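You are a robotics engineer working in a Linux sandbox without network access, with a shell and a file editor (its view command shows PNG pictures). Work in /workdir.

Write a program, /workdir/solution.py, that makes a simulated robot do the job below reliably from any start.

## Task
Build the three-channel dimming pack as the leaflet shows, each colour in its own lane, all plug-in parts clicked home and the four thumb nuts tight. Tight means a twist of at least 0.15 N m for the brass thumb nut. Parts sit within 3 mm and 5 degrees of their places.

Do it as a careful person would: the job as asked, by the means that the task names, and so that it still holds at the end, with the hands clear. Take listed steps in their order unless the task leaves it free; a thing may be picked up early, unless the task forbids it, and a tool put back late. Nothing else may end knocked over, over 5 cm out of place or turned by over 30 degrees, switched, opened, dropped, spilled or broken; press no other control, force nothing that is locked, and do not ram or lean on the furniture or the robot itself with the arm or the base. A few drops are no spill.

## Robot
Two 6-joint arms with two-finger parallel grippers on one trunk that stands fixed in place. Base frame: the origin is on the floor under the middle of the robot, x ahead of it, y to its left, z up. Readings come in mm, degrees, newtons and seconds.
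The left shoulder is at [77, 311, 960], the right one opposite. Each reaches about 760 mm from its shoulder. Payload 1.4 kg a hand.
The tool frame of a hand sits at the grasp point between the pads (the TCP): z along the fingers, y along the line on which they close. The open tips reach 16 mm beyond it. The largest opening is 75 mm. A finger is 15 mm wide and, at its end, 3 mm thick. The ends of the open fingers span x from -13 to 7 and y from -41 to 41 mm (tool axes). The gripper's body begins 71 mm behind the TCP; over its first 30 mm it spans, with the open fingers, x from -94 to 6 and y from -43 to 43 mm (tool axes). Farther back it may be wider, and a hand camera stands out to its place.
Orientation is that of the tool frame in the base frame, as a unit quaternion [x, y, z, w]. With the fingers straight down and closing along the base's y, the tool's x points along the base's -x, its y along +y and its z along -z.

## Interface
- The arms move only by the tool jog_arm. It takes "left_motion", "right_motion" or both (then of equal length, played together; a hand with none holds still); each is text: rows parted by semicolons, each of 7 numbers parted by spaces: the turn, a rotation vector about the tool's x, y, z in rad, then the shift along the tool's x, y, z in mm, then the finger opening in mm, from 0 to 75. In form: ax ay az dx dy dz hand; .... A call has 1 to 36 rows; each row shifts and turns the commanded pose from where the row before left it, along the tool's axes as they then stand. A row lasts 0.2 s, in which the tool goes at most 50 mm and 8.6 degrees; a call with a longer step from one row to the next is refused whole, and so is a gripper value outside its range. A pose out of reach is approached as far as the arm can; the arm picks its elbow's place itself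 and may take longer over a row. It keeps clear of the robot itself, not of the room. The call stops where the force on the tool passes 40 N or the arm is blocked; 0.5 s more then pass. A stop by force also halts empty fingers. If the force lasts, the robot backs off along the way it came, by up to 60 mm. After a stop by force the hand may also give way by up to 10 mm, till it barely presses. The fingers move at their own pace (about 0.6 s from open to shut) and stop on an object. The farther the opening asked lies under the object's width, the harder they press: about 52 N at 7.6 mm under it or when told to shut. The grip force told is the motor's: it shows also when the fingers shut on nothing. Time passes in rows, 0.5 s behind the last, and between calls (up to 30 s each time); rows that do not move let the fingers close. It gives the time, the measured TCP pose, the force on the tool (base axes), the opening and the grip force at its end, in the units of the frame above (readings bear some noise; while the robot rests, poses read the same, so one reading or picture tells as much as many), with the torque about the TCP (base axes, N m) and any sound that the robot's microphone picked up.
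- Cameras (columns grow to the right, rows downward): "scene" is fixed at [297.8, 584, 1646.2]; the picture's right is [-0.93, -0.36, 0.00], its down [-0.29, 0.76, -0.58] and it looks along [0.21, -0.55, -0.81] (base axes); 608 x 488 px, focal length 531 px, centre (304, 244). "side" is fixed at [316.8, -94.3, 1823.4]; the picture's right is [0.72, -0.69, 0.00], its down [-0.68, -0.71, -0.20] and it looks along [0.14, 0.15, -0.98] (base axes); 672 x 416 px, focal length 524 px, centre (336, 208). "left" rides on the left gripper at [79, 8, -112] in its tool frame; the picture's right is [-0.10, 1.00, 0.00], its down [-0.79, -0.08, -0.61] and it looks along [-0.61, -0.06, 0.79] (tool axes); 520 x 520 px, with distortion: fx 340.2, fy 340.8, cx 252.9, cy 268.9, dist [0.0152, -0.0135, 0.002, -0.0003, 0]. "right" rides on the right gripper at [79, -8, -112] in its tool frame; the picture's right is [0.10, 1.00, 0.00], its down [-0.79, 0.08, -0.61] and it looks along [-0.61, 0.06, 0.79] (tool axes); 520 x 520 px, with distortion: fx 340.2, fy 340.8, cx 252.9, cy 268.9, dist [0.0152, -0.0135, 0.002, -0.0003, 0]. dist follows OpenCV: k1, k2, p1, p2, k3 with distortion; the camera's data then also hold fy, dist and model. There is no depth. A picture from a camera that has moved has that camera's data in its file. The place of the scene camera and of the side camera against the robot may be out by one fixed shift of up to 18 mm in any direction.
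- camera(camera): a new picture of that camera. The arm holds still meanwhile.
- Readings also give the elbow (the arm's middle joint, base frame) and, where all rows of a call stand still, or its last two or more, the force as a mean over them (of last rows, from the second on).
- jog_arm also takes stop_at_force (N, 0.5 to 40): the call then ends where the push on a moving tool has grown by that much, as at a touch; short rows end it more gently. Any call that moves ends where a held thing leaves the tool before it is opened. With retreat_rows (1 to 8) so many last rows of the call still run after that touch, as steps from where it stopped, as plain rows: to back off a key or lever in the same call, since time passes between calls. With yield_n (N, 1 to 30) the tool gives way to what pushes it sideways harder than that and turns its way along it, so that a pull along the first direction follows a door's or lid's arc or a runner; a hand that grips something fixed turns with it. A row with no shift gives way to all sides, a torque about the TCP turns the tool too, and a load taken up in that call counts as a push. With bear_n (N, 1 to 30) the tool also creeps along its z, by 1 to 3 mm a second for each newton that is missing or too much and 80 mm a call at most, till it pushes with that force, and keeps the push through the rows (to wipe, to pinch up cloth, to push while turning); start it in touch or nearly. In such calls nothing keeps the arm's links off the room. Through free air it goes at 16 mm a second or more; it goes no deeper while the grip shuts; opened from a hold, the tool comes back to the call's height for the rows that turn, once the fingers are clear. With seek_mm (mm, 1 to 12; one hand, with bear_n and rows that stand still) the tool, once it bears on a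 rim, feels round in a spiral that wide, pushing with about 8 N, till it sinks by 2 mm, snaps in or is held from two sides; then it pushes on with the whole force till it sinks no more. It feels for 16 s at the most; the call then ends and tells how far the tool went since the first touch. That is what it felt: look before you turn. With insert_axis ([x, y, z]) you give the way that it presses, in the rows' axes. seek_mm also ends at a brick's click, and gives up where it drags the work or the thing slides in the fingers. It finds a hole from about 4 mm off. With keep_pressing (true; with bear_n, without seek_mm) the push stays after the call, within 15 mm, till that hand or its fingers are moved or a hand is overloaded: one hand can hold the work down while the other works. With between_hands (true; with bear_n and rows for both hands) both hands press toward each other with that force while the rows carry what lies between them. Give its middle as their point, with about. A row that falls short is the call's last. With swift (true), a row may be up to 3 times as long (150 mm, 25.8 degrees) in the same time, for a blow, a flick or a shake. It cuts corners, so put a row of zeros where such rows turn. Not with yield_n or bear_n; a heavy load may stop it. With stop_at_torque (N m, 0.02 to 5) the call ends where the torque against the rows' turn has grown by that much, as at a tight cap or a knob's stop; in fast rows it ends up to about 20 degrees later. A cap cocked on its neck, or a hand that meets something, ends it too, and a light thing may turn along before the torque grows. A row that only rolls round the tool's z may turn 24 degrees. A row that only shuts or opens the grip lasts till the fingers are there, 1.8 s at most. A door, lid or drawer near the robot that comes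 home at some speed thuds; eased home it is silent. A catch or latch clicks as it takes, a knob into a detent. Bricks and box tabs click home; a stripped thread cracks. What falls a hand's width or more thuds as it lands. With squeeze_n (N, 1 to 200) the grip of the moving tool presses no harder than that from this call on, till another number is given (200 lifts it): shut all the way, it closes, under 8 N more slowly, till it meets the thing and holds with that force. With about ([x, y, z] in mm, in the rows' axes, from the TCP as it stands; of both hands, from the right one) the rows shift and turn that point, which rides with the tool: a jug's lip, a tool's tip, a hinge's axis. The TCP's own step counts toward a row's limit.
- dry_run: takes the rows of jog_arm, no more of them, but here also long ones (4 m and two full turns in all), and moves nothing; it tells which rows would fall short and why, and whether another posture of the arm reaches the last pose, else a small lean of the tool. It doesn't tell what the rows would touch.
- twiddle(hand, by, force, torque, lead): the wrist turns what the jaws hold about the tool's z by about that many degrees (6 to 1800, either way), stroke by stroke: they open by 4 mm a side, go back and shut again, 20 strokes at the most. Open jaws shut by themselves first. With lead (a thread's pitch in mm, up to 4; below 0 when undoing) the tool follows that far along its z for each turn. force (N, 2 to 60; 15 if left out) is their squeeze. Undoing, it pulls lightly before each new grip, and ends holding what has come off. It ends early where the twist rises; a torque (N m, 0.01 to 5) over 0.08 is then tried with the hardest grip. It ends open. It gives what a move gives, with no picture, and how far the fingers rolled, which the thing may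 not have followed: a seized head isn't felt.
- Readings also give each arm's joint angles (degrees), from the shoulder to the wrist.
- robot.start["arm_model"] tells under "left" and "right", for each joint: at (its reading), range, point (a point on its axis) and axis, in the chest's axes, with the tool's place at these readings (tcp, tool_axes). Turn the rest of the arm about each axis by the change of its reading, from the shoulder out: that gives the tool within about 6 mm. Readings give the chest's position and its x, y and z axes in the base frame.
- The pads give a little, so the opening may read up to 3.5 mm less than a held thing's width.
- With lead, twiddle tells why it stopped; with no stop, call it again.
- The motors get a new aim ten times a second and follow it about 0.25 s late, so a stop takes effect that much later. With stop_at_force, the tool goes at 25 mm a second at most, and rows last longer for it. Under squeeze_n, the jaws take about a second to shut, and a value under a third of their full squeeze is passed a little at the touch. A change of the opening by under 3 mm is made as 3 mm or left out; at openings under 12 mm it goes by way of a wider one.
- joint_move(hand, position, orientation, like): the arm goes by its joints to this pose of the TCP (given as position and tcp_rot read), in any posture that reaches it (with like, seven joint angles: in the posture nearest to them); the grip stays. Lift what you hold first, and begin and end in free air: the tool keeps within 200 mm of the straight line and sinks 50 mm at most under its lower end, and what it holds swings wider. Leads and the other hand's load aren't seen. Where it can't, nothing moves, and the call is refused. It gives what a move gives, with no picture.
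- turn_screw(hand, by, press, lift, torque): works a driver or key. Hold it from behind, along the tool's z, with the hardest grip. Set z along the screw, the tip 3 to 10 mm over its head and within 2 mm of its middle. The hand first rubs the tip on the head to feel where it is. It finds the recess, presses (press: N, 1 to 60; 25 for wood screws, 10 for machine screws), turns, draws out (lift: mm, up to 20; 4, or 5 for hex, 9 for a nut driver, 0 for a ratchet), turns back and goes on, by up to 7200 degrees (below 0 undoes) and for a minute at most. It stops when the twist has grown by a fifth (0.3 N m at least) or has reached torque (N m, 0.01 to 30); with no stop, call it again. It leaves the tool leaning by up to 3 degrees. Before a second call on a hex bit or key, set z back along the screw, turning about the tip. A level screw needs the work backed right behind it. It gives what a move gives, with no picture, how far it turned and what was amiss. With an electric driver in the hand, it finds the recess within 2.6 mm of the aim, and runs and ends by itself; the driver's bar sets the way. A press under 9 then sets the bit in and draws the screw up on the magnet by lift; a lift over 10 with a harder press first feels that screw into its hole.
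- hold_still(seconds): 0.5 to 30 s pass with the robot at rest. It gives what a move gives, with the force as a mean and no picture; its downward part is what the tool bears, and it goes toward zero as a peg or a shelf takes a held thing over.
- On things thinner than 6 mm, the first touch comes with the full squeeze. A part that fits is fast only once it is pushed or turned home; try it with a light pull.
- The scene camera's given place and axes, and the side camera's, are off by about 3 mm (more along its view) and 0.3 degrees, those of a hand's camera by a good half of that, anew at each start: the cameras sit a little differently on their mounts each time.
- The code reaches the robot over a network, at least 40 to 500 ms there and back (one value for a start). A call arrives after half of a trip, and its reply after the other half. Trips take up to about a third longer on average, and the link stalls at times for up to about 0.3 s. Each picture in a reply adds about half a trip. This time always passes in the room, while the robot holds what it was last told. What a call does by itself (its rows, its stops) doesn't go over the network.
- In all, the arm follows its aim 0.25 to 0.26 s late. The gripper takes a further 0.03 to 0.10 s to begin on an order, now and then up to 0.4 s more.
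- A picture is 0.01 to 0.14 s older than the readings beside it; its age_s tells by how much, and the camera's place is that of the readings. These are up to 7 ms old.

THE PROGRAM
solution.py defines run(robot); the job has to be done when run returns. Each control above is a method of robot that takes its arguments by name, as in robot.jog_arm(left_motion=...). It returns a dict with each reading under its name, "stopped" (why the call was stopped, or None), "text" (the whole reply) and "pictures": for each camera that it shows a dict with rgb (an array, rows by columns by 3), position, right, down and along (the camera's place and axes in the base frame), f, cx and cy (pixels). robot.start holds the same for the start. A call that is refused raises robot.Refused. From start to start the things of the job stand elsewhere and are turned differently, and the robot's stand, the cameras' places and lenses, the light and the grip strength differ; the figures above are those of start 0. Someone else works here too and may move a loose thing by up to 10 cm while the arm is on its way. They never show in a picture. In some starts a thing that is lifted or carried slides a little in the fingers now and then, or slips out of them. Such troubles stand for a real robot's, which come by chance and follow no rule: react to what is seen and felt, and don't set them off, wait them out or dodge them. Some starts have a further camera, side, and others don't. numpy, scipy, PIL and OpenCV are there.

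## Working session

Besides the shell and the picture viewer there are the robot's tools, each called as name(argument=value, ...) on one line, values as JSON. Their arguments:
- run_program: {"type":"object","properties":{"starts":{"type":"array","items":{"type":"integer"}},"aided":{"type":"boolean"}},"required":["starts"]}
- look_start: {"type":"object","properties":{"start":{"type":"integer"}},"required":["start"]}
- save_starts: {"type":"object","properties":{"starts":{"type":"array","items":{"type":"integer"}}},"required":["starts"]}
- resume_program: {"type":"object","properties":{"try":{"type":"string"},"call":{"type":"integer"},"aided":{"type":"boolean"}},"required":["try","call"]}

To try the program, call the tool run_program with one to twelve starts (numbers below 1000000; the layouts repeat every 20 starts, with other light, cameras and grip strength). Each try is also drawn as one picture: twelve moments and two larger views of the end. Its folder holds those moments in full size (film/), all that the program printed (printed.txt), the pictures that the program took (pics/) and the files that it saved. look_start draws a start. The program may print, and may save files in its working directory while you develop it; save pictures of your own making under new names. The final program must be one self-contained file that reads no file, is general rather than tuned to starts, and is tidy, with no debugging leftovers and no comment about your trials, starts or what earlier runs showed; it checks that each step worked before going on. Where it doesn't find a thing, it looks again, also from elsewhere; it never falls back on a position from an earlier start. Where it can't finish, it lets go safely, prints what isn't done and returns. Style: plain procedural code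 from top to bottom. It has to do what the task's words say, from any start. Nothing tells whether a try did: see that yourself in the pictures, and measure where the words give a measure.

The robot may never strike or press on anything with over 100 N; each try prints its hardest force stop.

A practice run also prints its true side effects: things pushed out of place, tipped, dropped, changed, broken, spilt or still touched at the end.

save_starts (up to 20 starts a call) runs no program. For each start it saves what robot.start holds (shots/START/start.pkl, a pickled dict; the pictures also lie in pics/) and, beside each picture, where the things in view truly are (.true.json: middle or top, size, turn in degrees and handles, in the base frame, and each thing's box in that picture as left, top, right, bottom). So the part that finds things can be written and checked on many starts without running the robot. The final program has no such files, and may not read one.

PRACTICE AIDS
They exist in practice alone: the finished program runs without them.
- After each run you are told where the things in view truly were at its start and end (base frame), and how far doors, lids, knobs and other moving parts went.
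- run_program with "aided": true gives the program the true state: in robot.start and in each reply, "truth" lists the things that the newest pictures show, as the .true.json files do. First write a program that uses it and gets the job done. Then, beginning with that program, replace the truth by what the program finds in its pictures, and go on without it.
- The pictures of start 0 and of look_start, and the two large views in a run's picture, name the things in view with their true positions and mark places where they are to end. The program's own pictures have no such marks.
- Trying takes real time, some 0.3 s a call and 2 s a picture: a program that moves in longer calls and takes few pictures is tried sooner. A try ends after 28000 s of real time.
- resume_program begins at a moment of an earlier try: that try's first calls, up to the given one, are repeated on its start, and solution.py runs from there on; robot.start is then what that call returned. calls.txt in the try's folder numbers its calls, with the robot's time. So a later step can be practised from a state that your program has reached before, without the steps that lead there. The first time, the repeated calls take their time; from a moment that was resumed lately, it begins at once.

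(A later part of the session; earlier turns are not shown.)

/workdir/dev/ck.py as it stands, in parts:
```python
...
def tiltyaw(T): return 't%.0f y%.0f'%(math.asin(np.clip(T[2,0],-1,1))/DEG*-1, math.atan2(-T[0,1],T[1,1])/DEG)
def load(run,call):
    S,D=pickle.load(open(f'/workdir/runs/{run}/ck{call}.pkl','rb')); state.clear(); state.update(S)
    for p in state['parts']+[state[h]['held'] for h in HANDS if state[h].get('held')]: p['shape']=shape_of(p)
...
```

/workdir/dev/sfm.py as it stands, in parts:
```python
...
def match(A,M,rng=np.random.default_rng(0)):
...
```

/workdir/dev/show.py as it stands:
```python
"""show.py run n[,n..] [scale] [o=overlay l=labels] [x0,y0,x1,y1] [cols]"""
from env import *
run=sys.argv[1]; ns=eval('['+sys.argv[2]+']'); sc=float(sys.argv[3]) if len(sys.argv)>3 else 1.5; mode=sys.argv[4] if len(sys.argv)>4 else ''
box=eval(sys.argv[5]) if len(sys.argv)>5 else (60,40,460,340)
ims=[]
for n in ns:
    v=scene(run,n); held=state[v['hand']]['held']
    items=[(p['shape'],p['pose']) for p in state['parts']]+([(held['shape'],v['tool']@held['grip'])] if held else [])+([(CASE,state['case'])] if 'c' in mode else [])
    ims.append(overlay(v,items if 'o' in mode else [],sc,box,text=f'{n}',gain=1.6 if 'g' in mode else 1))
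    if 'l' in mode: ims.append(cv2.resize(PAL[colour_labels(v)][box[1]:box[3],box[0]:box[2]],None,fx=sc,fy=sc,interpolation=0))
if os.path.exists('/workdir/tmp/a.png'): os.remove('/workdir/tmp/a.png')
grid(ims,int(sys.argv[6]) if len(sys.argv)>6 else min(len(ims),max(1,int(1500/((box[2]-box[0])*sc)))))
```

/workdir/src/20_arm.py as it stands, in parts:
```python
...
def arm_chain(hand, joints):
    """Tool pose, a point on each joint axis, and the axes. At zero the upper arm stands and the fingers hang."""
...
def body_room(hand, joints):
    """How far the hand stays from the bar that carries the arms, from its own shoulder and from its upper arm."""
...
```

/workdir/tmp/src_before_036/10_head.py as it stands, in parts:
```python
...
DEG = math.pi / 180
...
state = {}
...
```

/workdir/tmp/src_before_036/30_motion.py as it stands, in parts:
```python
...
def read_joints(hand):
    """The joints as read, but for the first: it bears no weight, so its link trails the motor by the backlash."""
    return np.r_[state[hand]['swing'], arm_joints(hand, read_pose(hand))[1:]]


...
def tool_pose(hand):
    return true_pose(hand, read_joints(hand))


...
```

View /workdir/tmp/a.png

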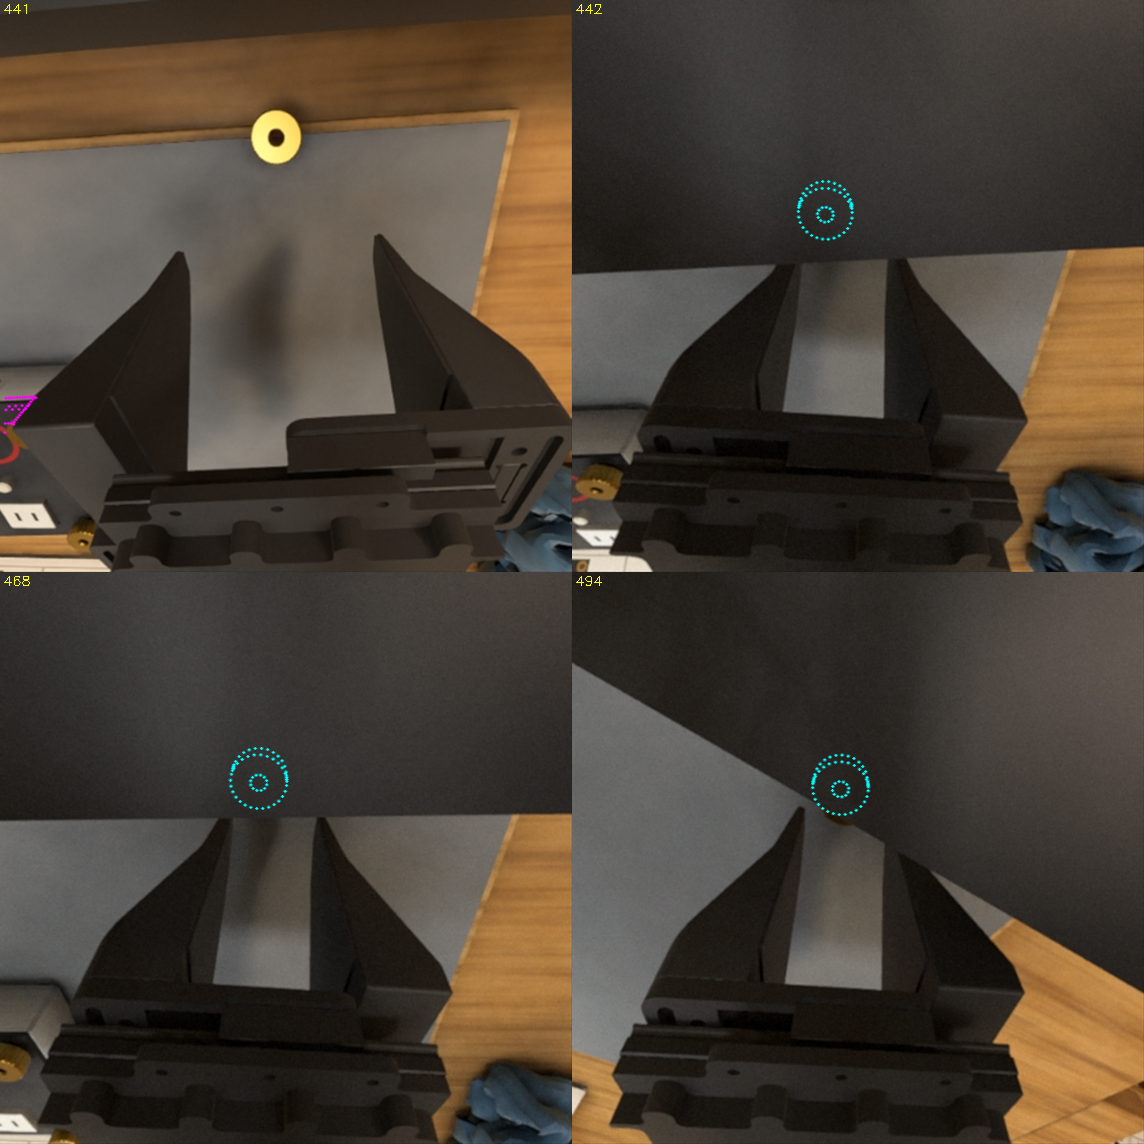

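```bash
cd /workdir; grep -B5 "TROUBLE the fingers missed\|TROUBLE the .* no longer" runs/036_start{40,41,45,47,49,52,56,57,59}/log.txt | grep -v "found\|stops so far" | cut -c14-230 | sed 's/log.txt//' | head -130
```

```text
t41/-[1467 c869 v270]     twist [0.09, 0.03, 0.35] J6 12.6
t41/-[1471 c872 v270] CK 872 DONE fit_part nut yellow rss 261 cpu 66
t41/-[1480 c878 v273]   examined yellow nut [-166.3  160.4  -12.8] tilt 0 score 0.67 lead 0.22 marks 0.95 sunk 1.59 3 views
t41/-[1480 c878 v273] plan yellow nut [-166.3  160.4  -12.8] tilt 0 score 0.67 lead 0.22 marks 0.95 sunk 1.59 ('right', 24.0, '0.9', 't-4 y-6', 't-4 y71', True)
t41/-[1488 c881 v274]     refit nut [-0.29 -0.29] match 0.31 n 61 col 1.00 [-0.53  1.98 -0.54  0.33 -0.18 -2.88]
t41/:[1488 c881 v274] TROUBLE the nut is no longer there

t41/-[1843 c1054 v326] plan yellow nut [-123.2  234.     2.3] tilt 90 score 0.42 lead 0.35 marks 0.90 sunk 0.22 ('right', 24.0, '2.7', 't54 y100', 't-30 y100', False)
t41/-[1851 c1057 v327]     refit nut [0.56 0.57] match 0.78 n 51 col 0.96 [-0.17  0.14  2.71 -0.8  -0.16  2.03]
t41/-[1856 c1061 v327]     creep [ 0.42  0.64  0.53  0.02 -0.29  0.2 ]
t41/-[1864 c1068 v327]     creep [ -1.48  -0.54 -18.4    0.51  -0.35   0.47]
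t41/-[1866 c1069 v327]     shut 0.0 for 24.0 38.9
t41/:[1866 c1069 v327] TROUBLE the fingers missed the nut

t41/-[1959 c1126 v352] plan yellow nut [-124.3  232.8    2.8] tilt 90 score 0.45 lead 0.46 marks 0.90 sunk -0.99 ('right', 24.0, '2.6', 't54 y101', 't-30 y100', False)
t41/-[1967 c1129 v353]     refit nut [0.51 0.5 ] match 0.76 n 51 col 0.95 [ 1.49 -0.51  2.24 -0.79 -0.16  1.25]
t41/-[1973 c1134 v353]     creep [ 0.8  -0.63 -0.47 -0.15  0.1  -0.09]
t41/-[1980 c1140 v353]     creep [  0.65  -1.19 -19.14  -0.03  -0.25  -0.18]
t41/-[1982 c1141 v353]     shut 0.0 for 24.0 39.7
t41/:[1982 c1141 v353] TROUBLE the fingers missed the nut

t47/-[482 c270 v91] plan yellow fuse [ -1.2 160.3  -3. ] tilt 91 score 0.83 lead 0.11 marks 0.87 sunk -0.75 ('left', 24.0, '0.6', 't-1 y-1', 't-2 y-120', False)
t47/-[486 c272 v92]     refit fuse [0.55 0.54] match 0.86 n 61 col 1.00 [-0.13 -0.72 -1.87  0.25  0.57  0.03]
t47/-[489 c274 v92]     creep [ 0.09 -0.74  0.43 -0.12 -0.16  0.35]
t47/-[490 c275 v92]     creep [ 0.6  -0.25  0.31 -0.01 -0.15 -0.18]
t47/-[492 c276 v92]     shut 0.0 for 24.0 39.1
t47/:[492 c276 v92] TROUBLE the fingers missed the fuse

t49/-[251 c173 v62]   HOME outlet [ 0.28  0.02  0.32  0.06 -0.42 -0.1 ]
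t49/-[255 c176 v62] CK 176 DONE fit_part outlet white rss 261 cpu 28
t49/-[267 c183 v65]   examined white outlet [ 94.1 150.4   6.2] tilt 0 score 0.94 lead 0.14 marks 0.98 sunk 0.86 3 views
t49/-[267 c183 v65] plan white outlet [ 94.1 150.4   6.2] tilt 0 score 0.94 lead 0.14 marks 0.98 sunk 0.86 ('right', 34.0, '0.8', 't28 y83', 't28 y-1', True)
t49/-[274 c186 v66]     refit outlet [-0.78 -0.76] match 0.04 n 133 col 0.00 [-0.25  4.04 -0.22  0.12 -0.12  0.79]
t49/:[274 c186 v66] TROUBLE the outlet is no longer there

t49/-[1029 c720 v229] plan red dimmer [-27.3 208.6   2.1] tilt 1 score 0.70 lead 0.35 marks 0.17 sunk 0.81 ('right', 30.0, '1.3', 't0 y-49', 't-0 y89', True)
t49/-[1036 c723 v230]     refit dimmer [0.42 0.42] match 0.81 n 158 col 1.00 [1.76 2.36 3.04 0.15 0.5  0.37]
t49/-[1041 c728 v230]     creep [-2.58 -3.25 -9.72 -0.25  0.2  -0.07]
t49/-[1048 c734 v230]     creep [ -6.44  -7.18 -13.38  -0.19   0.04  -0.08]
t49/-[1049 c735 v230]     shut 9.3 for 30.0 55.8
t49/:[1049 c735 v230] TROUBLE the fingers missed the dimmer

t49/-[1400 c982 v315] plan blue dimmer [-198.8  367.1    3.2] tilt 128 score 0.66 lead 0.32 marks 0.00 sunk -0.16 ('left', 30.0, '1.6', 't-9 y18', 't50 y-70', False)
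t49/-[1404 c984 v316]     refit dimmer [0.42 0.46] match 0.86 n 79 col 1.00 [ 0.64  0.59 -2.82 -4.2   3.58 -2.85]
t49/-[1408 c987 v316]     creep [-0.44 -0.65  1.22  0.01 -0.3  -0.  ]
t49/-[1413 c992 v316]     creep [ 0.36 -0.09  0.02 -0.17 -0.09 -0.26]
t49/-[1414 c993 v316]     shut 0.0 for 30.0 42.8
t49/:[1414 c993 v316] TROUBLE the fingers missed the dimmer

t52/-[298 c174 v62]   HOME outlet [ 0.02  0.62  0.05  0.26 -0.57 -0.14]
t52/-[302 c177 v62] CK 177 DONE fit_part outlet white rss 261 cpu 27
t52/-[316 c184 v65]   examined white outlet [ 93.2 176.8   6.2] tilt 0 score 0.93 lead 0.15 marks 0.98 sunk 0.81 3 views
t52/-[316 c184 v65] plan white outlet [ 93.2 176.8   6.2] tilt 0 score 0.93 lead 0.15 marks 0.98 sunk 0.81 ('left', 28.0, '3.5', 't4 y-90', 't4 y-130', False)
t52/-[322 c186 v66]     refit outlet [-0.83 -0.99] match 0.07 n 129 col 0.00 [ 4.11 -0.01  0.54  0.08  0.31  1.57]
t52/:[322 c186 v66] TROUBLE the outlet is no longer there

t52/-[562 c330 v116]   HOME outlet [ 0.62  0.04  0.76 -0.19 -0.99 -0.45]
t52/-[567 c333 v116] CK 333 DONE fit_part outlet white rss 269 cpu 37
t52/-[581 c340 v119]   examined yellow fuse [ 28.8 160.1  -4. ] tilt 90 score 0.86 lead 0.19 marks 0.30 sunk 0.94 3 views
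t52/-[581 c340 v119] plan yellow fuse [ 28.8 160.1  -4. ] tilt 90 score 0.86 lead 0.19 marks 0.30 sunk 0.94 ('right', 24.0, '-2.0', 't42 y68', 't-33 y160', False)
t52/-[589 c343 v120]     refit fuse [-0.5 -0.5] match 0.00 n 0 col 0.00 [0. 0. 0. 0. 0. 0.]
t52/:[589 c343 v120] TROUBLE the fuse is no longer there

t52/-[597 c349 v121]     case match 0.77 n 945 [ 0.92 -0.21  0.23  0.13 -0.19  0.13]
t52/-[679 c398 v145]   examined yellow fuse [ 27.8 160.7  -3.9] tilt 90 score 0.87 lead 0.21 marks 0.43 sunk 0.82 3 views
t52/-[679 c398 v145] plan yellow fuse [ 27.8 160.7  -3.9] tilt 90 score 0.87 lead 0.21 marks 0.43 sunk 0.82 ('right', 24.0, '-2.5', 't42 y68', 't-33 y160', False)
t52/-[687 c401 v146]     refit fuse [-0.5 -0.5] match 0.00 n 0 col 0.00 [0. 0. 0. 0. 0. 0.]
t52/:[687 c401 v146] TROUBLE the fuse is no longer there

t52/-[695 c407 v147]     case match 0.76 n 990 [-0.67  0.07 -0.01  0.25 -0.07  0.01]
t52/-[777 c456 v171]   examined yellow fuse [ 28.5 160.7  -3.8] tilt 90 score 0.84 lead 0.17 marks 0.16 sunk 0.69 3 views
t52/-[777 c456 v171] plan yellow fuse [ 28.5 160.7  -3.8] tilt 90 score 0.84 lead 0.17 marks 0.16 sunk 0.69 ('right', 24.0, '-0.8', 't42 y67', 't-33 y160', False)
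t52/-[785 c459 v172]     refit fuse [-0.5 -0.5] match 0.00 n 0 col 0.00 [0. 0. 0. 0. 0. 0.]
t52/:[785 c459 v172] TROUBLE the fuse is no longer there

t52/-[2580 c1426 v423] plan yellow nut [-161.9  280.9   -1.3] tilt 6 score 0.75 lead 0.28 marks 0.95 sunk 2.55 ('right', 24.0, '1.2', 't12 y70', 't12 y-2', True)
t52/-[2588 c1429 v424]     refit nut [-0.47  0.33] match 0.64 n 59 col 0.96 [ 1.64  5.01  4.08  0.37  1.46 -0.89]
t52/-[2594 c1433 v424]     creep [-1.32 -3.24 -7.47 -0.48  0.2  -0.1 ]
t52/-[2601 c1438 v424]     creep [ -1.12  -6.12 -13.04  -0.42   0.11  -0.01]
t52/-[2602 c1439 v424]     shut 0.0 for 24.0 38.5
t52/:[2602 c1439 v424] TROUBLE the fingers missed the nut

t52/-[4907 c2753 v583]     refit nut [0.09 0.07] match 0.49 n 61 col 0.95 [-0.77  0.06 -2.72  0.11  1.56 -0.09]
t52/-[4907 c2753 v583]   nut turns 47.64 [-0.77  0.06 -2.72]
t52/-[4909 c2755 v583]   !! jog_arm stopped in row 3 (right hand): the held thing left the tool; the commanded pose is now the measured one []
t52/-[4910 c2755 v583]     twist [-0.02, 0.02, -0.01] J6 27.3
t52/-[4912 c2756 v583]     end [ 8.57  4.72 -4.87] [-0.12, -0.02, -0.02] 0.0
t52/:[4920 c2761 v583] TROUBLE the fingers missed the nut

t56/-[552 c399 v121]   HOME fuse [-0.    0.38  0.08  0.13 -0.26  0.34]
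t56/-[556 c402 v121] CK 402 DONE fit_part fuse yellow rss 263 cpu 35
t56/-[581 c416 v128]   examined yellow fuse [172.2 262.8  -4. ] tilt 90 score 0.68 lead 0.04 marks 0.00 sunk 0.55 7 views
t56/-[581 c416 v128] plan yellow fuse [172.2 262.8  -4. ] tilt 90 score 0.68 lead 0.04 marks 0.00 sunk 0.55 ('left', 24.0, '0.2', 't6 y-3', 't6 y100', False)
t56/-[586 c418 v129]     refit fuse [-0.73 -0.74] match 0.03 n 32 col 0.25 [ 2.4   0.81  0.09 -0.01  0.    0.84]
t56/:[586 c418 v129] TROUBLE the fuse is no longer there

t56/-[1277 c905 v287] plan blue dimmer [ 63.7 399.   -0.4] tilt 90 score 0.68 lead 0.29 marks 0.00 sunk -0.49 ('left', 36.0, '2.5', 't-2 y-39', 't-2 y80', False)
t56/-[1283 c907 v288]     refit dimmer [0.55 0.55] match 0.84 n 123 col 1.00 [-1.28 -1.11 -1.06 -0.58  0.34  0.04]
t56/-[1287 c911 v288]     creep [ 0.37  0.31 -1.18  0.06  0.19 -0.03]
t56/-[1292 c915 v288]     creep [ 0.41 -0.    0.22 -0.16  0.17  0.14]
t56/-[1293 c916 v288]     shut 29.1 for 36.0 50.9
t56/:[1293 c916 v288] TROUBLE the fingers missed the dimmer

t56/-[2396 c1536 v460] aside ('right', np.float64(24.0), '0.8', 't9 y30', 't10 y120', array([-170. , -210. ,    2.4]))
t56/-[2402 c1538 v461]     refit nut [0.11 0.1 ] match 0.51 n 90 col 1.00 [-0.65  0.45 -0.84 -0.12  0.3   0.13]
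t56/-[2406 c1541 v461]     creep [ 0.25 -0.97 -0.51  0.13 -0.03  0.34]
t56/-[2410 c1545 v461]     creep [ 0.28  0.09  0.62  0.02 -0.01 -0.16]
t56/-[2413 c1546 v461]     shut 0.0 for 24.0 0.1
t56/:[2413 c1546 v461] TROUBLE the fingers missed the nut

t59/-[183 c125 v57]   HOME outlet [ 0.41  0.01  0.16  0.05 -0.41 -0.44]
t59/-[187 c128 v57] CK 128 DONE fit_part outlet white rss 262 cpu 24
t59/-[197 c134 v60]   examined white outlet [ 58.5 246.2   6.2] tilt 0 score 0.89 lead 0.15 marks 0.98 sunk 0.85 3 views
t59/-[197 c134 v60] plan white outlet [ 58.5 246.2   6.2] tilt 0 score 0.89 lead 0.15 marks 0.98 sunk 0.85 ('left', 28.0, '1.5', 't4 y-91', 't4 y-90', True)
t59/-[202 c136 v61]     refit outlet [-0.81 -0.81] match 0.09 n 130 col 0.00 [ 0.88 -3.02  1.57 -0.1   0.    0.89]
t59/:[202 c136 v61] TROUBLE the outlet is no longer there

t59/-[1465 c931 v275]     twist [-0.05, 0.01, 0.37] J6 21.1
t59/-[1468 c934 v275] CK 934 DONE fit_part nut yellow rss 269 cpu 67
t59/-[1480 c941 v278]   examined yellow nut [-194.8  191.3   -2. ] tilt 0 score 0.87 lead 0.30 marks 0.95 sunk 2.85 3 views
t59/-[1480 c941 v278] plan yellow nut [-194.8  191.3   -2. ] tilt 0 score 0.87 lead 0.30 marks 0.95 sunk 2.85 ('left', 24.0, '1.1', 't-4 y12', 't-4 y-1', True)
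t59/-[1482 c943 v279]     refit nut [-0.76 -0.76] match 0.14 n 61 col 0.00 [-1.1  -0.19  0.6   0.09 -0.03  0.03]
t59/:[1482 c943 v279] TROUBLE the nut is no longer there
```

```bash
cd /workdir/dev; cat > t43.py <<'EOF'
from ck import *
for run,c,h in (('036_start41',1069,'right'),('036_start41',1141,'right'),('036_start49',735,'right'),('036_start52',1439,'right'),('036_start56',1546,'right'),('036_start49',993,'left'),('036_start47',276,'left')):
    load(run,c); r=state['reply']; J=read_joints(h); P=arm_chain(h,J)[1]
    print(run,c,'aim',state[h]['aim']/DEG,'droop',state[h]['droop']/DEG,'now',J/DEG,tool_pose(h)[:3,3],tiltyaw(tool_pose(h)),'room %.0f'%body_room(h,J),'case',state['case'][:2,3])
    print('   elbow',P[2],'knuckle',P[3],'centre',P[4],r[h+'_wrist_force'],[l for l in r['text'].split('\n') if not re.match('(left|right)_|chest|clock|.*joints allow',l)])
EOF
python3 t43.py; python3 show.py 036_start41 327,353 1.1 o "0,0,520,520" 2; cp ../tmp/a.png ../tmp/b.png; python3 show.py 036_start52 120,424 1.1 o "0,0,520,520" 2; python3 -c "
import cv2,numpy as np
cv2.imwrite('/workdir/tmp/a.png',np.vstack([cv2.imread('/workdir/tmp/b.png'),cv2.imread('/workdir/tmp/a.png')]))"
```

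```text
036_start41 1069 aim [ 57.68  58.79  -6.49 -91.56  42.25  27.94] droop [-0.23  1.53  0.84 -1.69  2.    1.33] now [ 58.46  54.62  -8.72 -86.62  36.81  24.02] [293.91 231.79 790.45] t52 y102 room 64 case [411.77   4.78]
   elbow [ 183.07  -99.51 1112.85] knuckle [294.8   82.51 978.66] centre [320.05 123.65 922.57] [-5.7, -2.6, 17.0] ['stops so far: 2, the hardest at 40 N']
036_start41 1141 aim [ 57.4   58.28  -5.4  -91.04  40.74  28.67] droop [-0.15  1.47  1.78 -1.48  2.    2.  ] now [ 58.63  54.01  -7.27 -88.36  36.47  24.74] [293.4  231.89 791.28] t53 y102 room 62 case [412.96   6.13]
   elbow [ 181.6  -100.52 1115.13] knuckle [291.73  80.15 977.82] centre [317.31 122.12 922.5 ] [-5.2, -1.0, 17.1] ['stops so far: 2, the hardest at 40 N']
036_start49 735 aim [  49.2    73.74  -55.69  -17.84   -2.46 -102.14] droop [-0.28 -0.48  2.   -2.   -0.46  0.1 ] now [  49.01   73.69  -60.62  -15.3    -1.32 -102.09] [388.4  127.77 793.29] t-0 y-49 room 148 case [407.77 -89.07]
   elbow [ 239.32  -93.66 1034.16] knuckle [ 404.76   96.72 1037.21] centre [406.65  98.89 963.26] [3.8, 2.7, 6.0] []
036_start52 1439 aim [ 70.86  73.6  -58.19 -27.85  -4.99   0.04] droop [-0.17 -1.69  2.   -2.   -0.27  0.37] now [ 70.58  76.81 -66.05 -23.44  -4.8   -0.11] [249.26 202.26 788.81] t12 y69 room 19 case [403.44 -92.16]
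   elbow [ 152.12  -38.73 1020.24] knuckle [ 235.88  198.83 1033.44] centre [241.28 214.15 961.24] [-0.9, -3.8, 0.4] ['stops so far: 2, the hardest at 50 N']
036_start56 1546 aim [ 16.36  71.66 -48.91 -26.05  19.6    9.46] droop [-0.05  0.72 -0.79  0.14  0.51 -0.24] now [ 16.5   71.16 -48.57 -25.93  19.08   9.7 ] [ 513.08 -113.96  768.1 ] t9 y30 room 151 case [419.15   7.66]
   elbow [ 318.74 -223.34 1045.24] knuckle [ 557.72 -152.53 1006.52] centre [ 561.85 -151.3   932.64] [2.1, 1.1, 0.6] ['stops so far: 1']
036_start49 993 aim [-20.23  46.16  23.96 -27.99  21.83  49.97] droop [-0.92 -0.49 -0.77  0.59 -0.27  0.75] now [-19.8   46.41  24.56 -28.1   22.3   49.15] [219.64 274.88 770.8 ] t-14 y10 room 24 case [408.89 -88.5 ]
   elbow [ 258.72  228.45 1142.03] knuckle [387.27 182.17 930.  ] centre [339.91 199.22 875.76] [0.1, -0.8, 1.3] []
036_start47 276 aim [-24.74  46.74  -0.87 -46.51  -2.97  25.24] droop [-0.3  -0.54  0.27  0.15  0.13  0.23] now [-24.26  46.93  -1.46 -46.24  -2.8   24.64] [401.93 123.49 767.46] t-2 y-1 room 141 case [410.27 -36.65]
   elbow [ 254.05  212.53 1140.29] knuckle [ 449.69  124.34 1007.72] centre [450.6  123.94 933.73] [0.9, -0.9, 0.5] []
```

View /workdir/tmp/a.png

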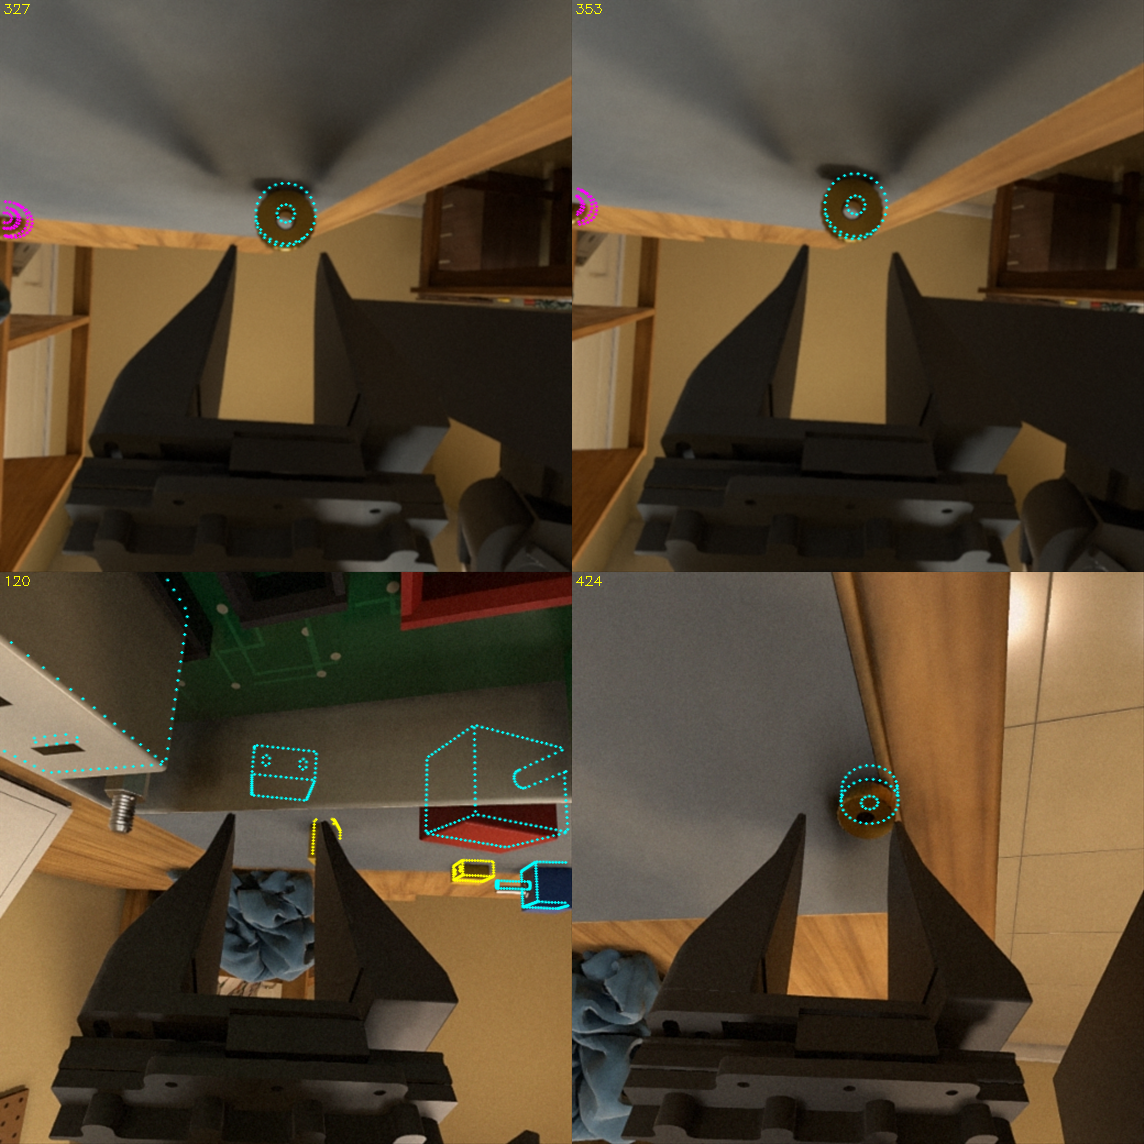

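```bash
cd /workdir/dev; cat > t44.py <<'EOF'
from ck import *
np.set_printoptions(precision=1)
for s in (49,52,59):
    for f in sorted(glob.glob(f'/workdir/runs/036_start{s}/ck*.pkl'),key=lambda f:int(f.split('ck')[-1][:-4]))[:24]:
        c=int(f.split('ck')[-1][:-4]); load(f'036_start{s}',c); r=state['reply']
        print(s,c,'L',state['left']['droop']/DEG,'R',state['right']['droop']/DEG,'aim-read L',(state['left']['aim']-read_joints('left'))/DEG,'R',(state['right']['aim']-read_joints('right'))/DEG)
EOF
python3 t44.py
```

```text
49 5 L [-0.1  0.1 -0.1 -0.   0.1  0.2] R [-0.  -0.1  0.1 -0.1  0.2 -0. ] aim-read L [-0.  -0.1 -0.5  0.3 -0.1  0.8] R [-0.3 -0.6  0.6  0.   0.2  0.3]
49 27 L [-0.1  0.1 -0.2  0.2  0.  -0.1] R [-0.  -0.1  0.1 -0.1  0.2 -0. ] aim-read L [-0.3 -0.4  0.1 -0.1  0.2  0.1] R [-0.2 -0.5  0.4  0.   0.2  0.4]
49 50 L [ 0.   0.2 -0.3  0.1 -0.  -0.1] R [-0.  -0.4  0.3 -0.1  0.1  0. ] aim-read L [ 0.4  0.  -0.3  0.4 -0.3 -0.5] R [ 0.1 -1.   0.7 -0.4  0.2  0.1]
49 93 L [-0.1  0.2 -0.2  0.2  0.1  0.2] R [-0.   0.1 -0.2 -0.1 -0.2  0. ] aim-read L [-0.4  0.1  0.1 -0.1  0.4  0.3] R [-0.2  0.2 -0.6  0.3  0.1  0.1]
49 139 L [-0.4  0.3 -0.2  0.2  0.1  0.3] R [-0.1 -0.1  0.1 -0.3  0.1 -0. ] aim-read L [-0.4 -0.2  0.1  0.3 -0.4  0.1] R [-0.3  0.4 -0.1 -0.1  0.   0.2]
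49 176 L [-0.1  0.1 -0.2  0.  -0.   0.1] R [-0.1 -0.2  0.4 -0.3  0.   0.1] aim-read L [ 0.1 -0.6  0.5  0.  -0.4 -0.3] R [-0.1 -0.6  0.2 -0.2  0.1  0.2]
49 186 L [-0.   0.  -0.1 -0.  -0.1  0.1] R [-0.  -0.   0.  -0.1  0.  -0. ] aim-read L [ 0.2 -0.  -0.2  0.4 -0.4  0. ] R [ 0.2  0.3  0.3 -0.3  0.4  0.5]
49 268 L [ 0.2 -0.1  0.1  0.1 -0.1 -0.1] R [-0.2 -0.4  0.6 -0.3  0.1  0.2] aim-read L [ 0.7 -0.5  0.3  0.3 -0.2 -0.5] R [-0.2 -0.9  0.4 -0.   0.1  0.3]
49 359 L [-0.2 -0.1  0.1  0.  -0.   0.2] R [-0.3 -0.5  1.1 -0.4  0.1  0.5] aim-read L [-0.  -0.6  0.5 -0.  -0.4 -0.1] R [-0.3 -0.6 -0.1  0.1  0.1  0.4]
49 444 L [-0.   0.  -0.1  0.3 -0.   0.3] R [-0.  -0.9  2.  -1.2 -0.1  0.1] aim-read L [ 0.2 -0.5  0.1  0.3 -0.4 -0.3] R [-0.  -1.5  1.9 -1.3  0.   0.1]
49 530 L [ 0.   0.1 -0.1  0.2 -0.1  0. ] R [-0.2 -0.8  1.3 -1.1 -0.1  0. ] aim-read L [ 0.3 -0.2  0.   0.1 -0.4 -0.3] R [-0.1 -0.7  0.3 -0.3  0.   0.1]
49 557 L [-0.   0.1  0.5 -1.4  0.2  0.2] R [-0.4 -0.4  0.9 -0.9  0.2  0.4] aim-read L [0. 0. 0. 0. 0. 0.] R [-1.  -0.   0.4 -0.3  0.3  0.7]
49 690 L [-0.4 -0.1  0.3 -0.1  0.1  0.4] R [-0.4 -0.9  1.4 -0.9  0.1  0.3] aim-read L [-0.3 -0.7  0.5  0.1 -0.1  0.1] R [-0.4 -0.9  0.7 -0.6  0.2  0.3]
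49 735 L [-0.1  0.2 -0.2  0.1 -0.   0. ] R [-0.3 -0.5  2.  -2.  -0.5  0.1] aim-read L [ 0.2 -0.1 -0.1  0.  -0.3 -0.5] R [ 0.2  0.1  4.9 -2.5 -1.1 -0. ]
49 820 L [-0.2  0.2 -0.5  0.3  0.   0.4] R [-0.8  0.   0.3 -0.3  0.4  0.7] aim-read L [-0.1 -0.3 -0.5  0.2 -0.1  0.4] R [-1.   0.1 -0.1 -0.1  0.5  0.9]
49 894 L [-0.5  0.3 -0.5  0.3 -0.   0.5] R [-0.2 -0.7  0.9 -0.7 -0.   0.1] aim-read L [-0.7 -0.5 -0.2  0.3 -0.4  0.7] R [0. 0. 0. 0. 0. 0.]
49 975 L [-0.4  0.1 -1.4  1.1 -0.   0.5] R [ 0.  -0.2  0.2 -0.2 -0.1 -0.1] aim-read L [-0.2 -0.8 -0.6  0.8 -0.8  0.3] R [ 0.1 -0.9  0.5 -0.4 -0.1 -0.2]
49 993 L [-0.9 -0.5 -0.8  0.6 -0.3  0.8] R [-0.  -0.2  0.2 -0.1  0.1 -0. ] aim-read L [-0.4 -0.3 -0.6  0.1 -0.5  0.8] R [-0.4 -0.6  0.7  0.1  0.1 -0.2]
49 1050 L [-1.1 -0.9 -0.7  1.  -0.2  1.3] R [ 0.1 -0.2  0.3 -0.1 -0.1 -0.2] aim-read L [0. 0. 0. 0. 0. 0.] R [ 0.1 -0.2  0.2  0.2  0.2 -0.4]
49 1138 L [ 0.2  0.1 -0.2  0.3 -0.2 -0.4] R [ 0.1 -0.3  0.2  0.   0.1 -0.5] aim-read L [ 0.4 -0.2 -0.2  0.4 -0.6 -0.8] R [ 0.3 -0.9  0.5 -0.1 -0.  -0.4]
49 1166 L [ 0.2  0.1 -0.2  0.3 -0.2 -0.4] R [-0.1 -0.7  0.6 -0.1  0.1  0. ] aim-read L [ 0.4 -0.2 -0.   0.3 -0.6 -0.7] R [ 0.  -0.7  0.2  0.1  0.1 -0. ]
49 1249 L [-0.  -0.2 -0.1  0.5  0.  -0. ] R [-0.4 -0.5  0.6 -0.1  0.   0.1] aim-read L [-0.   0.5 -2.2  1.4 -0.  -0.1] R [-0.9 -0.4  0.5  0.2  0.2  0.6]
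49 1322 L [-0.8 -0.2 -0.2  0.6  0.3  0.7] R [-0.1 -0.4  0.5 -0.1  0.2 -0. ] aim-read L [-0.9 -0.9  0.1  0.5  0.1  0.9] R [ 0.2 -1.   1.  -0.5 -0.   0.2]
49 1414 L [-0.5 -0.1 -0.1  0.5  0.2  0.3] R [ 0.  -0.6  0.2  0.2  0.  -0.4] aim-read L [ 0.  -0.8  0.3  0.5 -0.4 -0.3] R [ 0.6 -1.1  0.9 -0.3 -0.2 -0.1]
52 5 L [ 0.   0.  -0.1 -0.  -0.   0.2] R [-0.1 -0.  -0.   0.2  0.1  0. ] aim-read L [ 0.2 -0.4  0.   0.2 -0.3  0.1] R [-0.5 -0.5  0.2  0.1  0.   0.4]
52 27 L [ 0.   0.5 -1.1  0.6 -0.1 -0.1] R [-0.1 -0.  -0.   0.2  0.1  0. ] aim-read L [ 0.3  1.3 -2.3  1.4  0.  -0. ] R [-0.4 -0.3 -0.   0.2  0.   0.3]
52 50 L [-0.1  0.4 -0.9  0.4 -0.   0.1] R [ 0.1 -0.1  0.2 -0.2  0.   0. ] aim-read L [ 0.1 -0.1 -0.3  0.3 -0.2  0. ] R [ 0.4 -0.7  0.7 -0.6 -0.1  0. ]
52 93 L [ 0.   0.4 -0.6  0.3 -0.1 -0. ] R [ 0.   0.1 -0.2  0.1 -0.  -0.1] aim-read L [-0.3  0.1 -0.5  0.1  0.1  0.3] R [-0.2 -0.2 -0.   0.5  0.3  0.1]
52 139 L [-0.1  0.2 -0.3  0.   0.   0.3] R [-0.1  0.1 -0.2  0.   0.1  0. ] aim-read L [-0.1 -0.2 -0.4  0.5  0.2  0.8] R [-0.4  0.8 -0.8  0.5  0.1  0.3]
52 177 L [-0.   0.3 -0.7  0.4 -0.   0.1] R [-0.1 -0.1  0.4 -0.2 -0.  -0.1] aim-read L [ 0.  -0.  -0.8  0.6 -0.3 -0. ] R [-0.1 -0.3 -0.3  0.5  0.  -0.1]
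52 186 L [ 0.   0.2 -0.6  0.6 -0.1 -0. ] R [-0.1 -0.1  0.3 -0.2 -0.1 -0. ] aim-read L [ 0.3  0.6 -0.2  0.2 -0.4 -0.4] R [-0.4 -0.5  0.4  0.2 -0.3  0.1]
52 271 L [-0.   0.5 -0.7  0.3 -0.1 -0.2] R [ 0.1 -0.   0.1 -0.  -0.1  0.1] aim-read L [ 0.1  0.1 -0.2  0.1 -0.1 -0. ] R [ 0.1 -0.5  0.  -0.1 -0.1 -0. ]
52 333 L [-0.2  0.2 -0.1 -0.  -0.1  0.3] R [ 0.  -0.2  0.2 -0.   0.   0.1] aim-read L [-0.3  0.1 -0.1  0.2 -0.2  0.3] R [ 0.  -0.7 -0.   0.1 -0.2 -0. ]
52 343 L [-0.1  0.2 -0.4  0.2 -0.1  0. ] R [-0.2  0.  -0.4  0.5  0.1  0. ] aim-read L [ 0.3 -0.1  0.1  0.2 -0.3 -0.4] R [ 0.1  0.3 -0.3  0.7  0.6  0.3]
52 401 L [-0.4  0.3 -0.7  0.3  0.1  0.3] R [-0.2  0.2 -0.3 -0.   0.1  0.3] aim-read L [-0.4  0.2 -0.3  0.6 -0.1  0.2] R [ 0.   0.8  0.2 -0.6  0.7  0.5]
52 459 L [-0.2  0.2 -0.6  0.4  0.   0.1] R [-0.1  0.1 -0.2 -0.  -0.1  0.1] aim-read L [-0.2  0.  -0.   0.3 -0.2 -0.1] R [ 0.2  0.4  0.4 -0.6  0.2  0.2]
52 584 L [-0.2  0.2 -0.6  0.3 -0.2  0.1] R [-0.3  0.5 -0.7  0.2 -0.2  0.4] aim-read L [-0.2 -0.4 -0.7  0.5 -0.4  0.2] R [-0.3  0.5 -0.8  0.4 -0.   0.5]
52 642 L [-0.4  0.1 -0.3  0.4  0.   0.2] R [-0.1 -0.3  0.5 -0.1  0.   0.2] aim-read L [-0.4 -0.3 -0.2  0.6 -0.  -0.1] R [-0.1 -0.9  0.4  0.1 -0.   0.1]
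52 703 L [-0.3  0.3 -0.3  0.2 -0.1  0.1] R [-0.1  0.   0.2  0.  -0.1 -0. ] aim-read L [-0.2  0.2 -0.6  0.5 -0.2 -0.2] R [-0.1 -0.4  0.   0.1  0.1  0. ]
52 769 L [-0.3  0.1 -0.3  0.3  0.1  0.2] R [-0.3  0.  -0.   0.2  0.1  0.1] aim-read L [-0.3 -0.2 -0.5  0.6  0.   0.2] R [-0.3 -0.2 -0.5  0.5  0.1  0. ]
52 857 L [-0.3  0.1 -0.3  0.3  0.1  0.2] R [-0.5  0.   0.2 -0.  -0.1  0.7] aim-read L [-0.3 -0.2 -0.3  0.4  0.   0.2] R [-0.5 -0.5  0.4 -0.  -0.2  0.3]
52 925 L [-0.4  0.2 -0.4  0.4  0.   0.3] R [-0.4 -0.2  0.6 -0.2 -0.1  0.1] aim-read L [-0.1  0.1 -0.8  0.8 -0.3 -0. ] R [0. 0. 0. 0. 0. 0.]
52 980 L [-0.1 -0.  -0.5  0.5 -0.1  0.1] R [-0.  -0.  -0.   0.1  0.  -0.1] aim-read L [ 0.3  0.1 -0.5  0.6 -0.4 -0.3] R [-0.  -0.2 -0.5  0.4  0.1 -0.1]
52 1004 L [-0.1 -0.  -0.5  0.5 -0.1  0.1] R [-0.1 -0.4 -0.   0.2  0.1  0.1] aim-read L [ 0.3  0.1 -0.6  0.6 -0.4 -0.3] R [-0.1 -0.6 -0.   0.2  0.1  0. ]
52 1051 L [-0.2 -0.6 -0.6  0.8 -0.2  0.1] R [-0.2 -0.2  0.2 -0.2  0.1  0. ] aim-read L [ 0.2 -0.4 -1.   1.4  0.8  0.1] R [-0.6 -0.4  0.9 -0.5  0.2  0.3]
52 1199 L [-0.3  0.4 -2.   1.8 -0.3  0. ] R [-0.1 -0.   0.2 -0.3 -0.  -0.1] aim-read L [-0.3  0.9 -3.8  2.7 -0.5 -0.1] R [-0.1 -0.1  0.4 -0.1 -0.2 -0.2]
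52 1279 L [-0.4  0.5 -1.7  1.4 -0.2  0.2] R [-0.1 -0.3  0.5 -0.6  0.   0.1] aim-read L [-0.4  0.4 -1.2  1.  -0.2  0.1] R [-0.2 -0.8  0.7 -0.9  0.   0.1]
52 1420 L [-0.1 -0.  -1.8  1.8 -0.2 -0.2] R [-0.4  0.   1.2 -1.5 -0.4  0.5] aim-read L [-0.1  0.1 -2.9  2.4 -0.3 -0.2] R [-1.1 -0.1  0.6 -1.  -0.   1.1]
59 5 L [-0.  -0.1  0.1  0.  -0.2  0.1] R [-0.1  0.  -0.1  0.2  0.2 -0.1] aim-read L [ 0.2 -0.6  0.6 -0.3 -0.2 -0.2] R [-0.5 -0.4 -0.   0.1  0.3  0.1]
59 27 L [ 0.   0.1 -0.2  0.1  0.  -0. ] R [-0.1  0.  -0.1  0.2  0.2 -0.1] aim-read L [ 0.1 -0.5  0.3 -0.1 -0.   0. ] R [-0.1  0.  -0.3  0.2  0.2  0.1]
59 50 L [-0.1  0.2 -0.3  0.1  0.1  0.2] R [-0.  -0.1 -0.   0.2  0.1  0.2] aim-read L [-0.1 -0.1 -0.3  0.3  0.1  0.4] R [-0.2 -0.8  0.5 -0.1  0.2  0.2]
59 99 L [-0.  -0.3 -0.3  0.5  0.1  0.2] R [-0.   0.1 -0.2  0.1  0.  -0. ] aim-read L [ 0.1  0.1 -0.1  0.2 -0.2  0.5] R [-0.3 -0.3 -0.1  0.3  0.2  0.4]
59 128 L [ 0.1 -0.1 -0.3  0.3 -0.  -0. ] R [-0.   0.1 -0.2  0.1  0.  -0. ] aim-read L [ 0.1 -0.5 -0.6  0.5 -0.  -0. ] R [-0.3 -0.2 -0.1  0.3  0.2  0.4]
59 136 L [ 0.  -0.2 -0.1  0.3 -0.1  0. ] R [-0.   0.1 -0.2  0.1  0.  -0. ] aim-read L [ 0.2  0.1  0.2  0.  -0.2 -0.2] R [-0.3 -0.2 -0.1  0.3  0.2  0.4]
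59 215 L [-0.   0.4 -0.9  0.4  0.2  0.1] R [-0.1  0.   0.1 -0.1 -0.   0.1] aim-read L [-0.   0.  -1.2  0.7  0.2  0.3] R [-0.4 -0.4  0.4 -0.2  0.4  0.5]
59 252 L [-0.2  0.4 -0.7  0.3  0.2  0.2] R [-0.1  0.   0.1 -0.1 -0.   0.1] aim-read L [-0.2  0.6 -2.1  1.   0.2  0.1] R [-0.4 -0.2  0.3 -0.1  0.3  0.4]
59 339 L [ 0.   0.4 -0.4  0.1  0.1  0.3] R [-0.1  0.   0.2 -0.3 -0.1  0.2] aim-read L [ 0.   0.1 -0.9  0.7  0.1  0.5] R [-0.2  0.  -0.1 -0.   0.1  0.1]
59 437 L [-0.3  0.3 -0.3  0.2  0.1  0.3] R [ 0.  -0.   0.1 -0.2  0.1  0. ] aim-read L [-0.2 -0.2 -0.2  0.3 -0.   0.2] R [ 0.  -0.5 -0.1  0.1 -0.1  0. ]
59 502 L [-0.1  0.5 -0.5  0.1  0.2  0.4] R [-0.2 -0.  -0.   0.1 -0.2 -0.1] aim-read L [ 0.1  0.2 -0.9  0.6  0.   0.3] R [-0.2 -0.2 -0.8  0.7 -0.2 -0. ]
59 570 L [ 0.   0.4 -0.5  0.   0.2  0.1] R [-0.2  0.1  0.1 -0.4 -0.1  0.1] aim-read L [-0.1  0.3 -1.   0.4  0.3  0.2] R [-0.4 -0.1 -0.3  0.5  0.2  0.2]
59 627 L [ 0.2  0.1 -0.  -0.2  0.2 -0. ] R [-0.2  0.1  0.1 -0.4 -0.1  0.1] aim-read L [ 0.1 -0.2 -0.5  0.  -0.   0. ] R [-0.3  0.  -0.3  0.5  0.   0.1]
59 699 L [-0.1  0.4 -0.1 -0.   0.1  0.3] R [-0.1  0.1 -0.1  0.1 -0.  -0. ] aim-read L [ 0.  -0.3  0.2  0.2 -0.2 -0. ] R [0. 0. 0. 0. 0. 0.]
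59 755 L [-0.1 -0.  -0.2  0.4 -0.1  0.2] R [-0.1 -0.2 -0.   0.   0.   0.1] aim-read L [ 0.2 -0.2 -0.2  0.7 -0.3 -0.3] R [-0.1 -0.4 -0.3  0.2  0.   0.1]
59 782 L [-0.1 -0.  -0.2  0.4 -0.1  0.2] R [ 0.2 -0.1 -0.8  0.5  0.  -0.2] aim-read L [ 0.1 -0.1 -0.2  0.7 -0.3 -0.3] R [ 0.2 -0.2 -1.1  0.6 -0.2 -0.2]
59 857 L [-0.4 -0.6  0.3 -0.1 -0.3  0.3] R [ 0.1 -0.1 -0.5  0.4  0.  -0.1] aim-read L [-0.4 -1.1  1.  -0.5 -0.1  0.3] R [-0.2 -0.4  0.2  0.4  0.1  0.3]
59 934 L [-0.6 -0.4  0.5 -0.2 -0.   0.5] R [ 0.3  0.1 -0.4  0.4  0.1 -0.3] aim-read L [-0.3 -0.9  0.9 -0.1 -0.2  0.3] R [ 0.3 -0.5 -0.3  0.5  0.2 -0.4]
59 943 L [-0.8 -0.4  0.4 -0.2  0.1  0.6] R [ 0.3  0.3 -0.6  0.6 -0.1 -0.1] aim-read L [-1.2  0.1  0.6 -0.6  0.3  0.3] R [ 0.  -0.1 -0.4  0.4 -0.1 -0.3]
59 1090 L [-0.7 -0.2  0.3 -0.   0.2  0.4] R [ 0.3 -0.  -0.3  0.3 -0.2 -0.3] aim-read L [-0.7 -0.4 -0.1  0.5  0.2  0.3] R [ 0.2 -0.1 -0.2  0.4 -0.2 -0.2]
59 1102 L [-0.4 -0.3  0.5 -0.1  0.3  0. ] R [ 0.3 -0.  -0.4  0.5 -0.2 -0.3] aim-read L [ 0.2 -0.8  0.8 -0.2  0.2  0.1] R [ 0.2  0.3 -0.7  0.9 -0.2 -0.2]
59 1223 L [-0.5 -0.3  0.1  0.2  0.2  0. ] R [ 0.3 -0.1 -0.5  0.8 -0.2 -0.3] aim-read L [-0.5 -0.7 -0.1  0.1  0.1 -0.1] R [ 0.2  0.2 -0.7  0.9 -0.2 -0.2]
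59 1264 L [-0.6  0.2 -0.1  0.1  0.2  0.1] R [ 0.2 -0.5 -0.   0.5 -0.2 -0.2] aim-read L [-0.6 -0.4 -0.5  0.4  0.5  0.2] R [ 0.1 -0.3 -0.1  0.4 -0.3 -0.3]
59 1296 L [-0.6  0.  -0.2  0.2  0.1  0.2] R [-0.  -0.1  0.   0.4 -0.1  0. ] aim-read L [-0.5 -0.7 -0.3  0.7 -0.1  0. ] R [ 0.  -0.2 -0.8  0.8 -0.3 -0.1]
```

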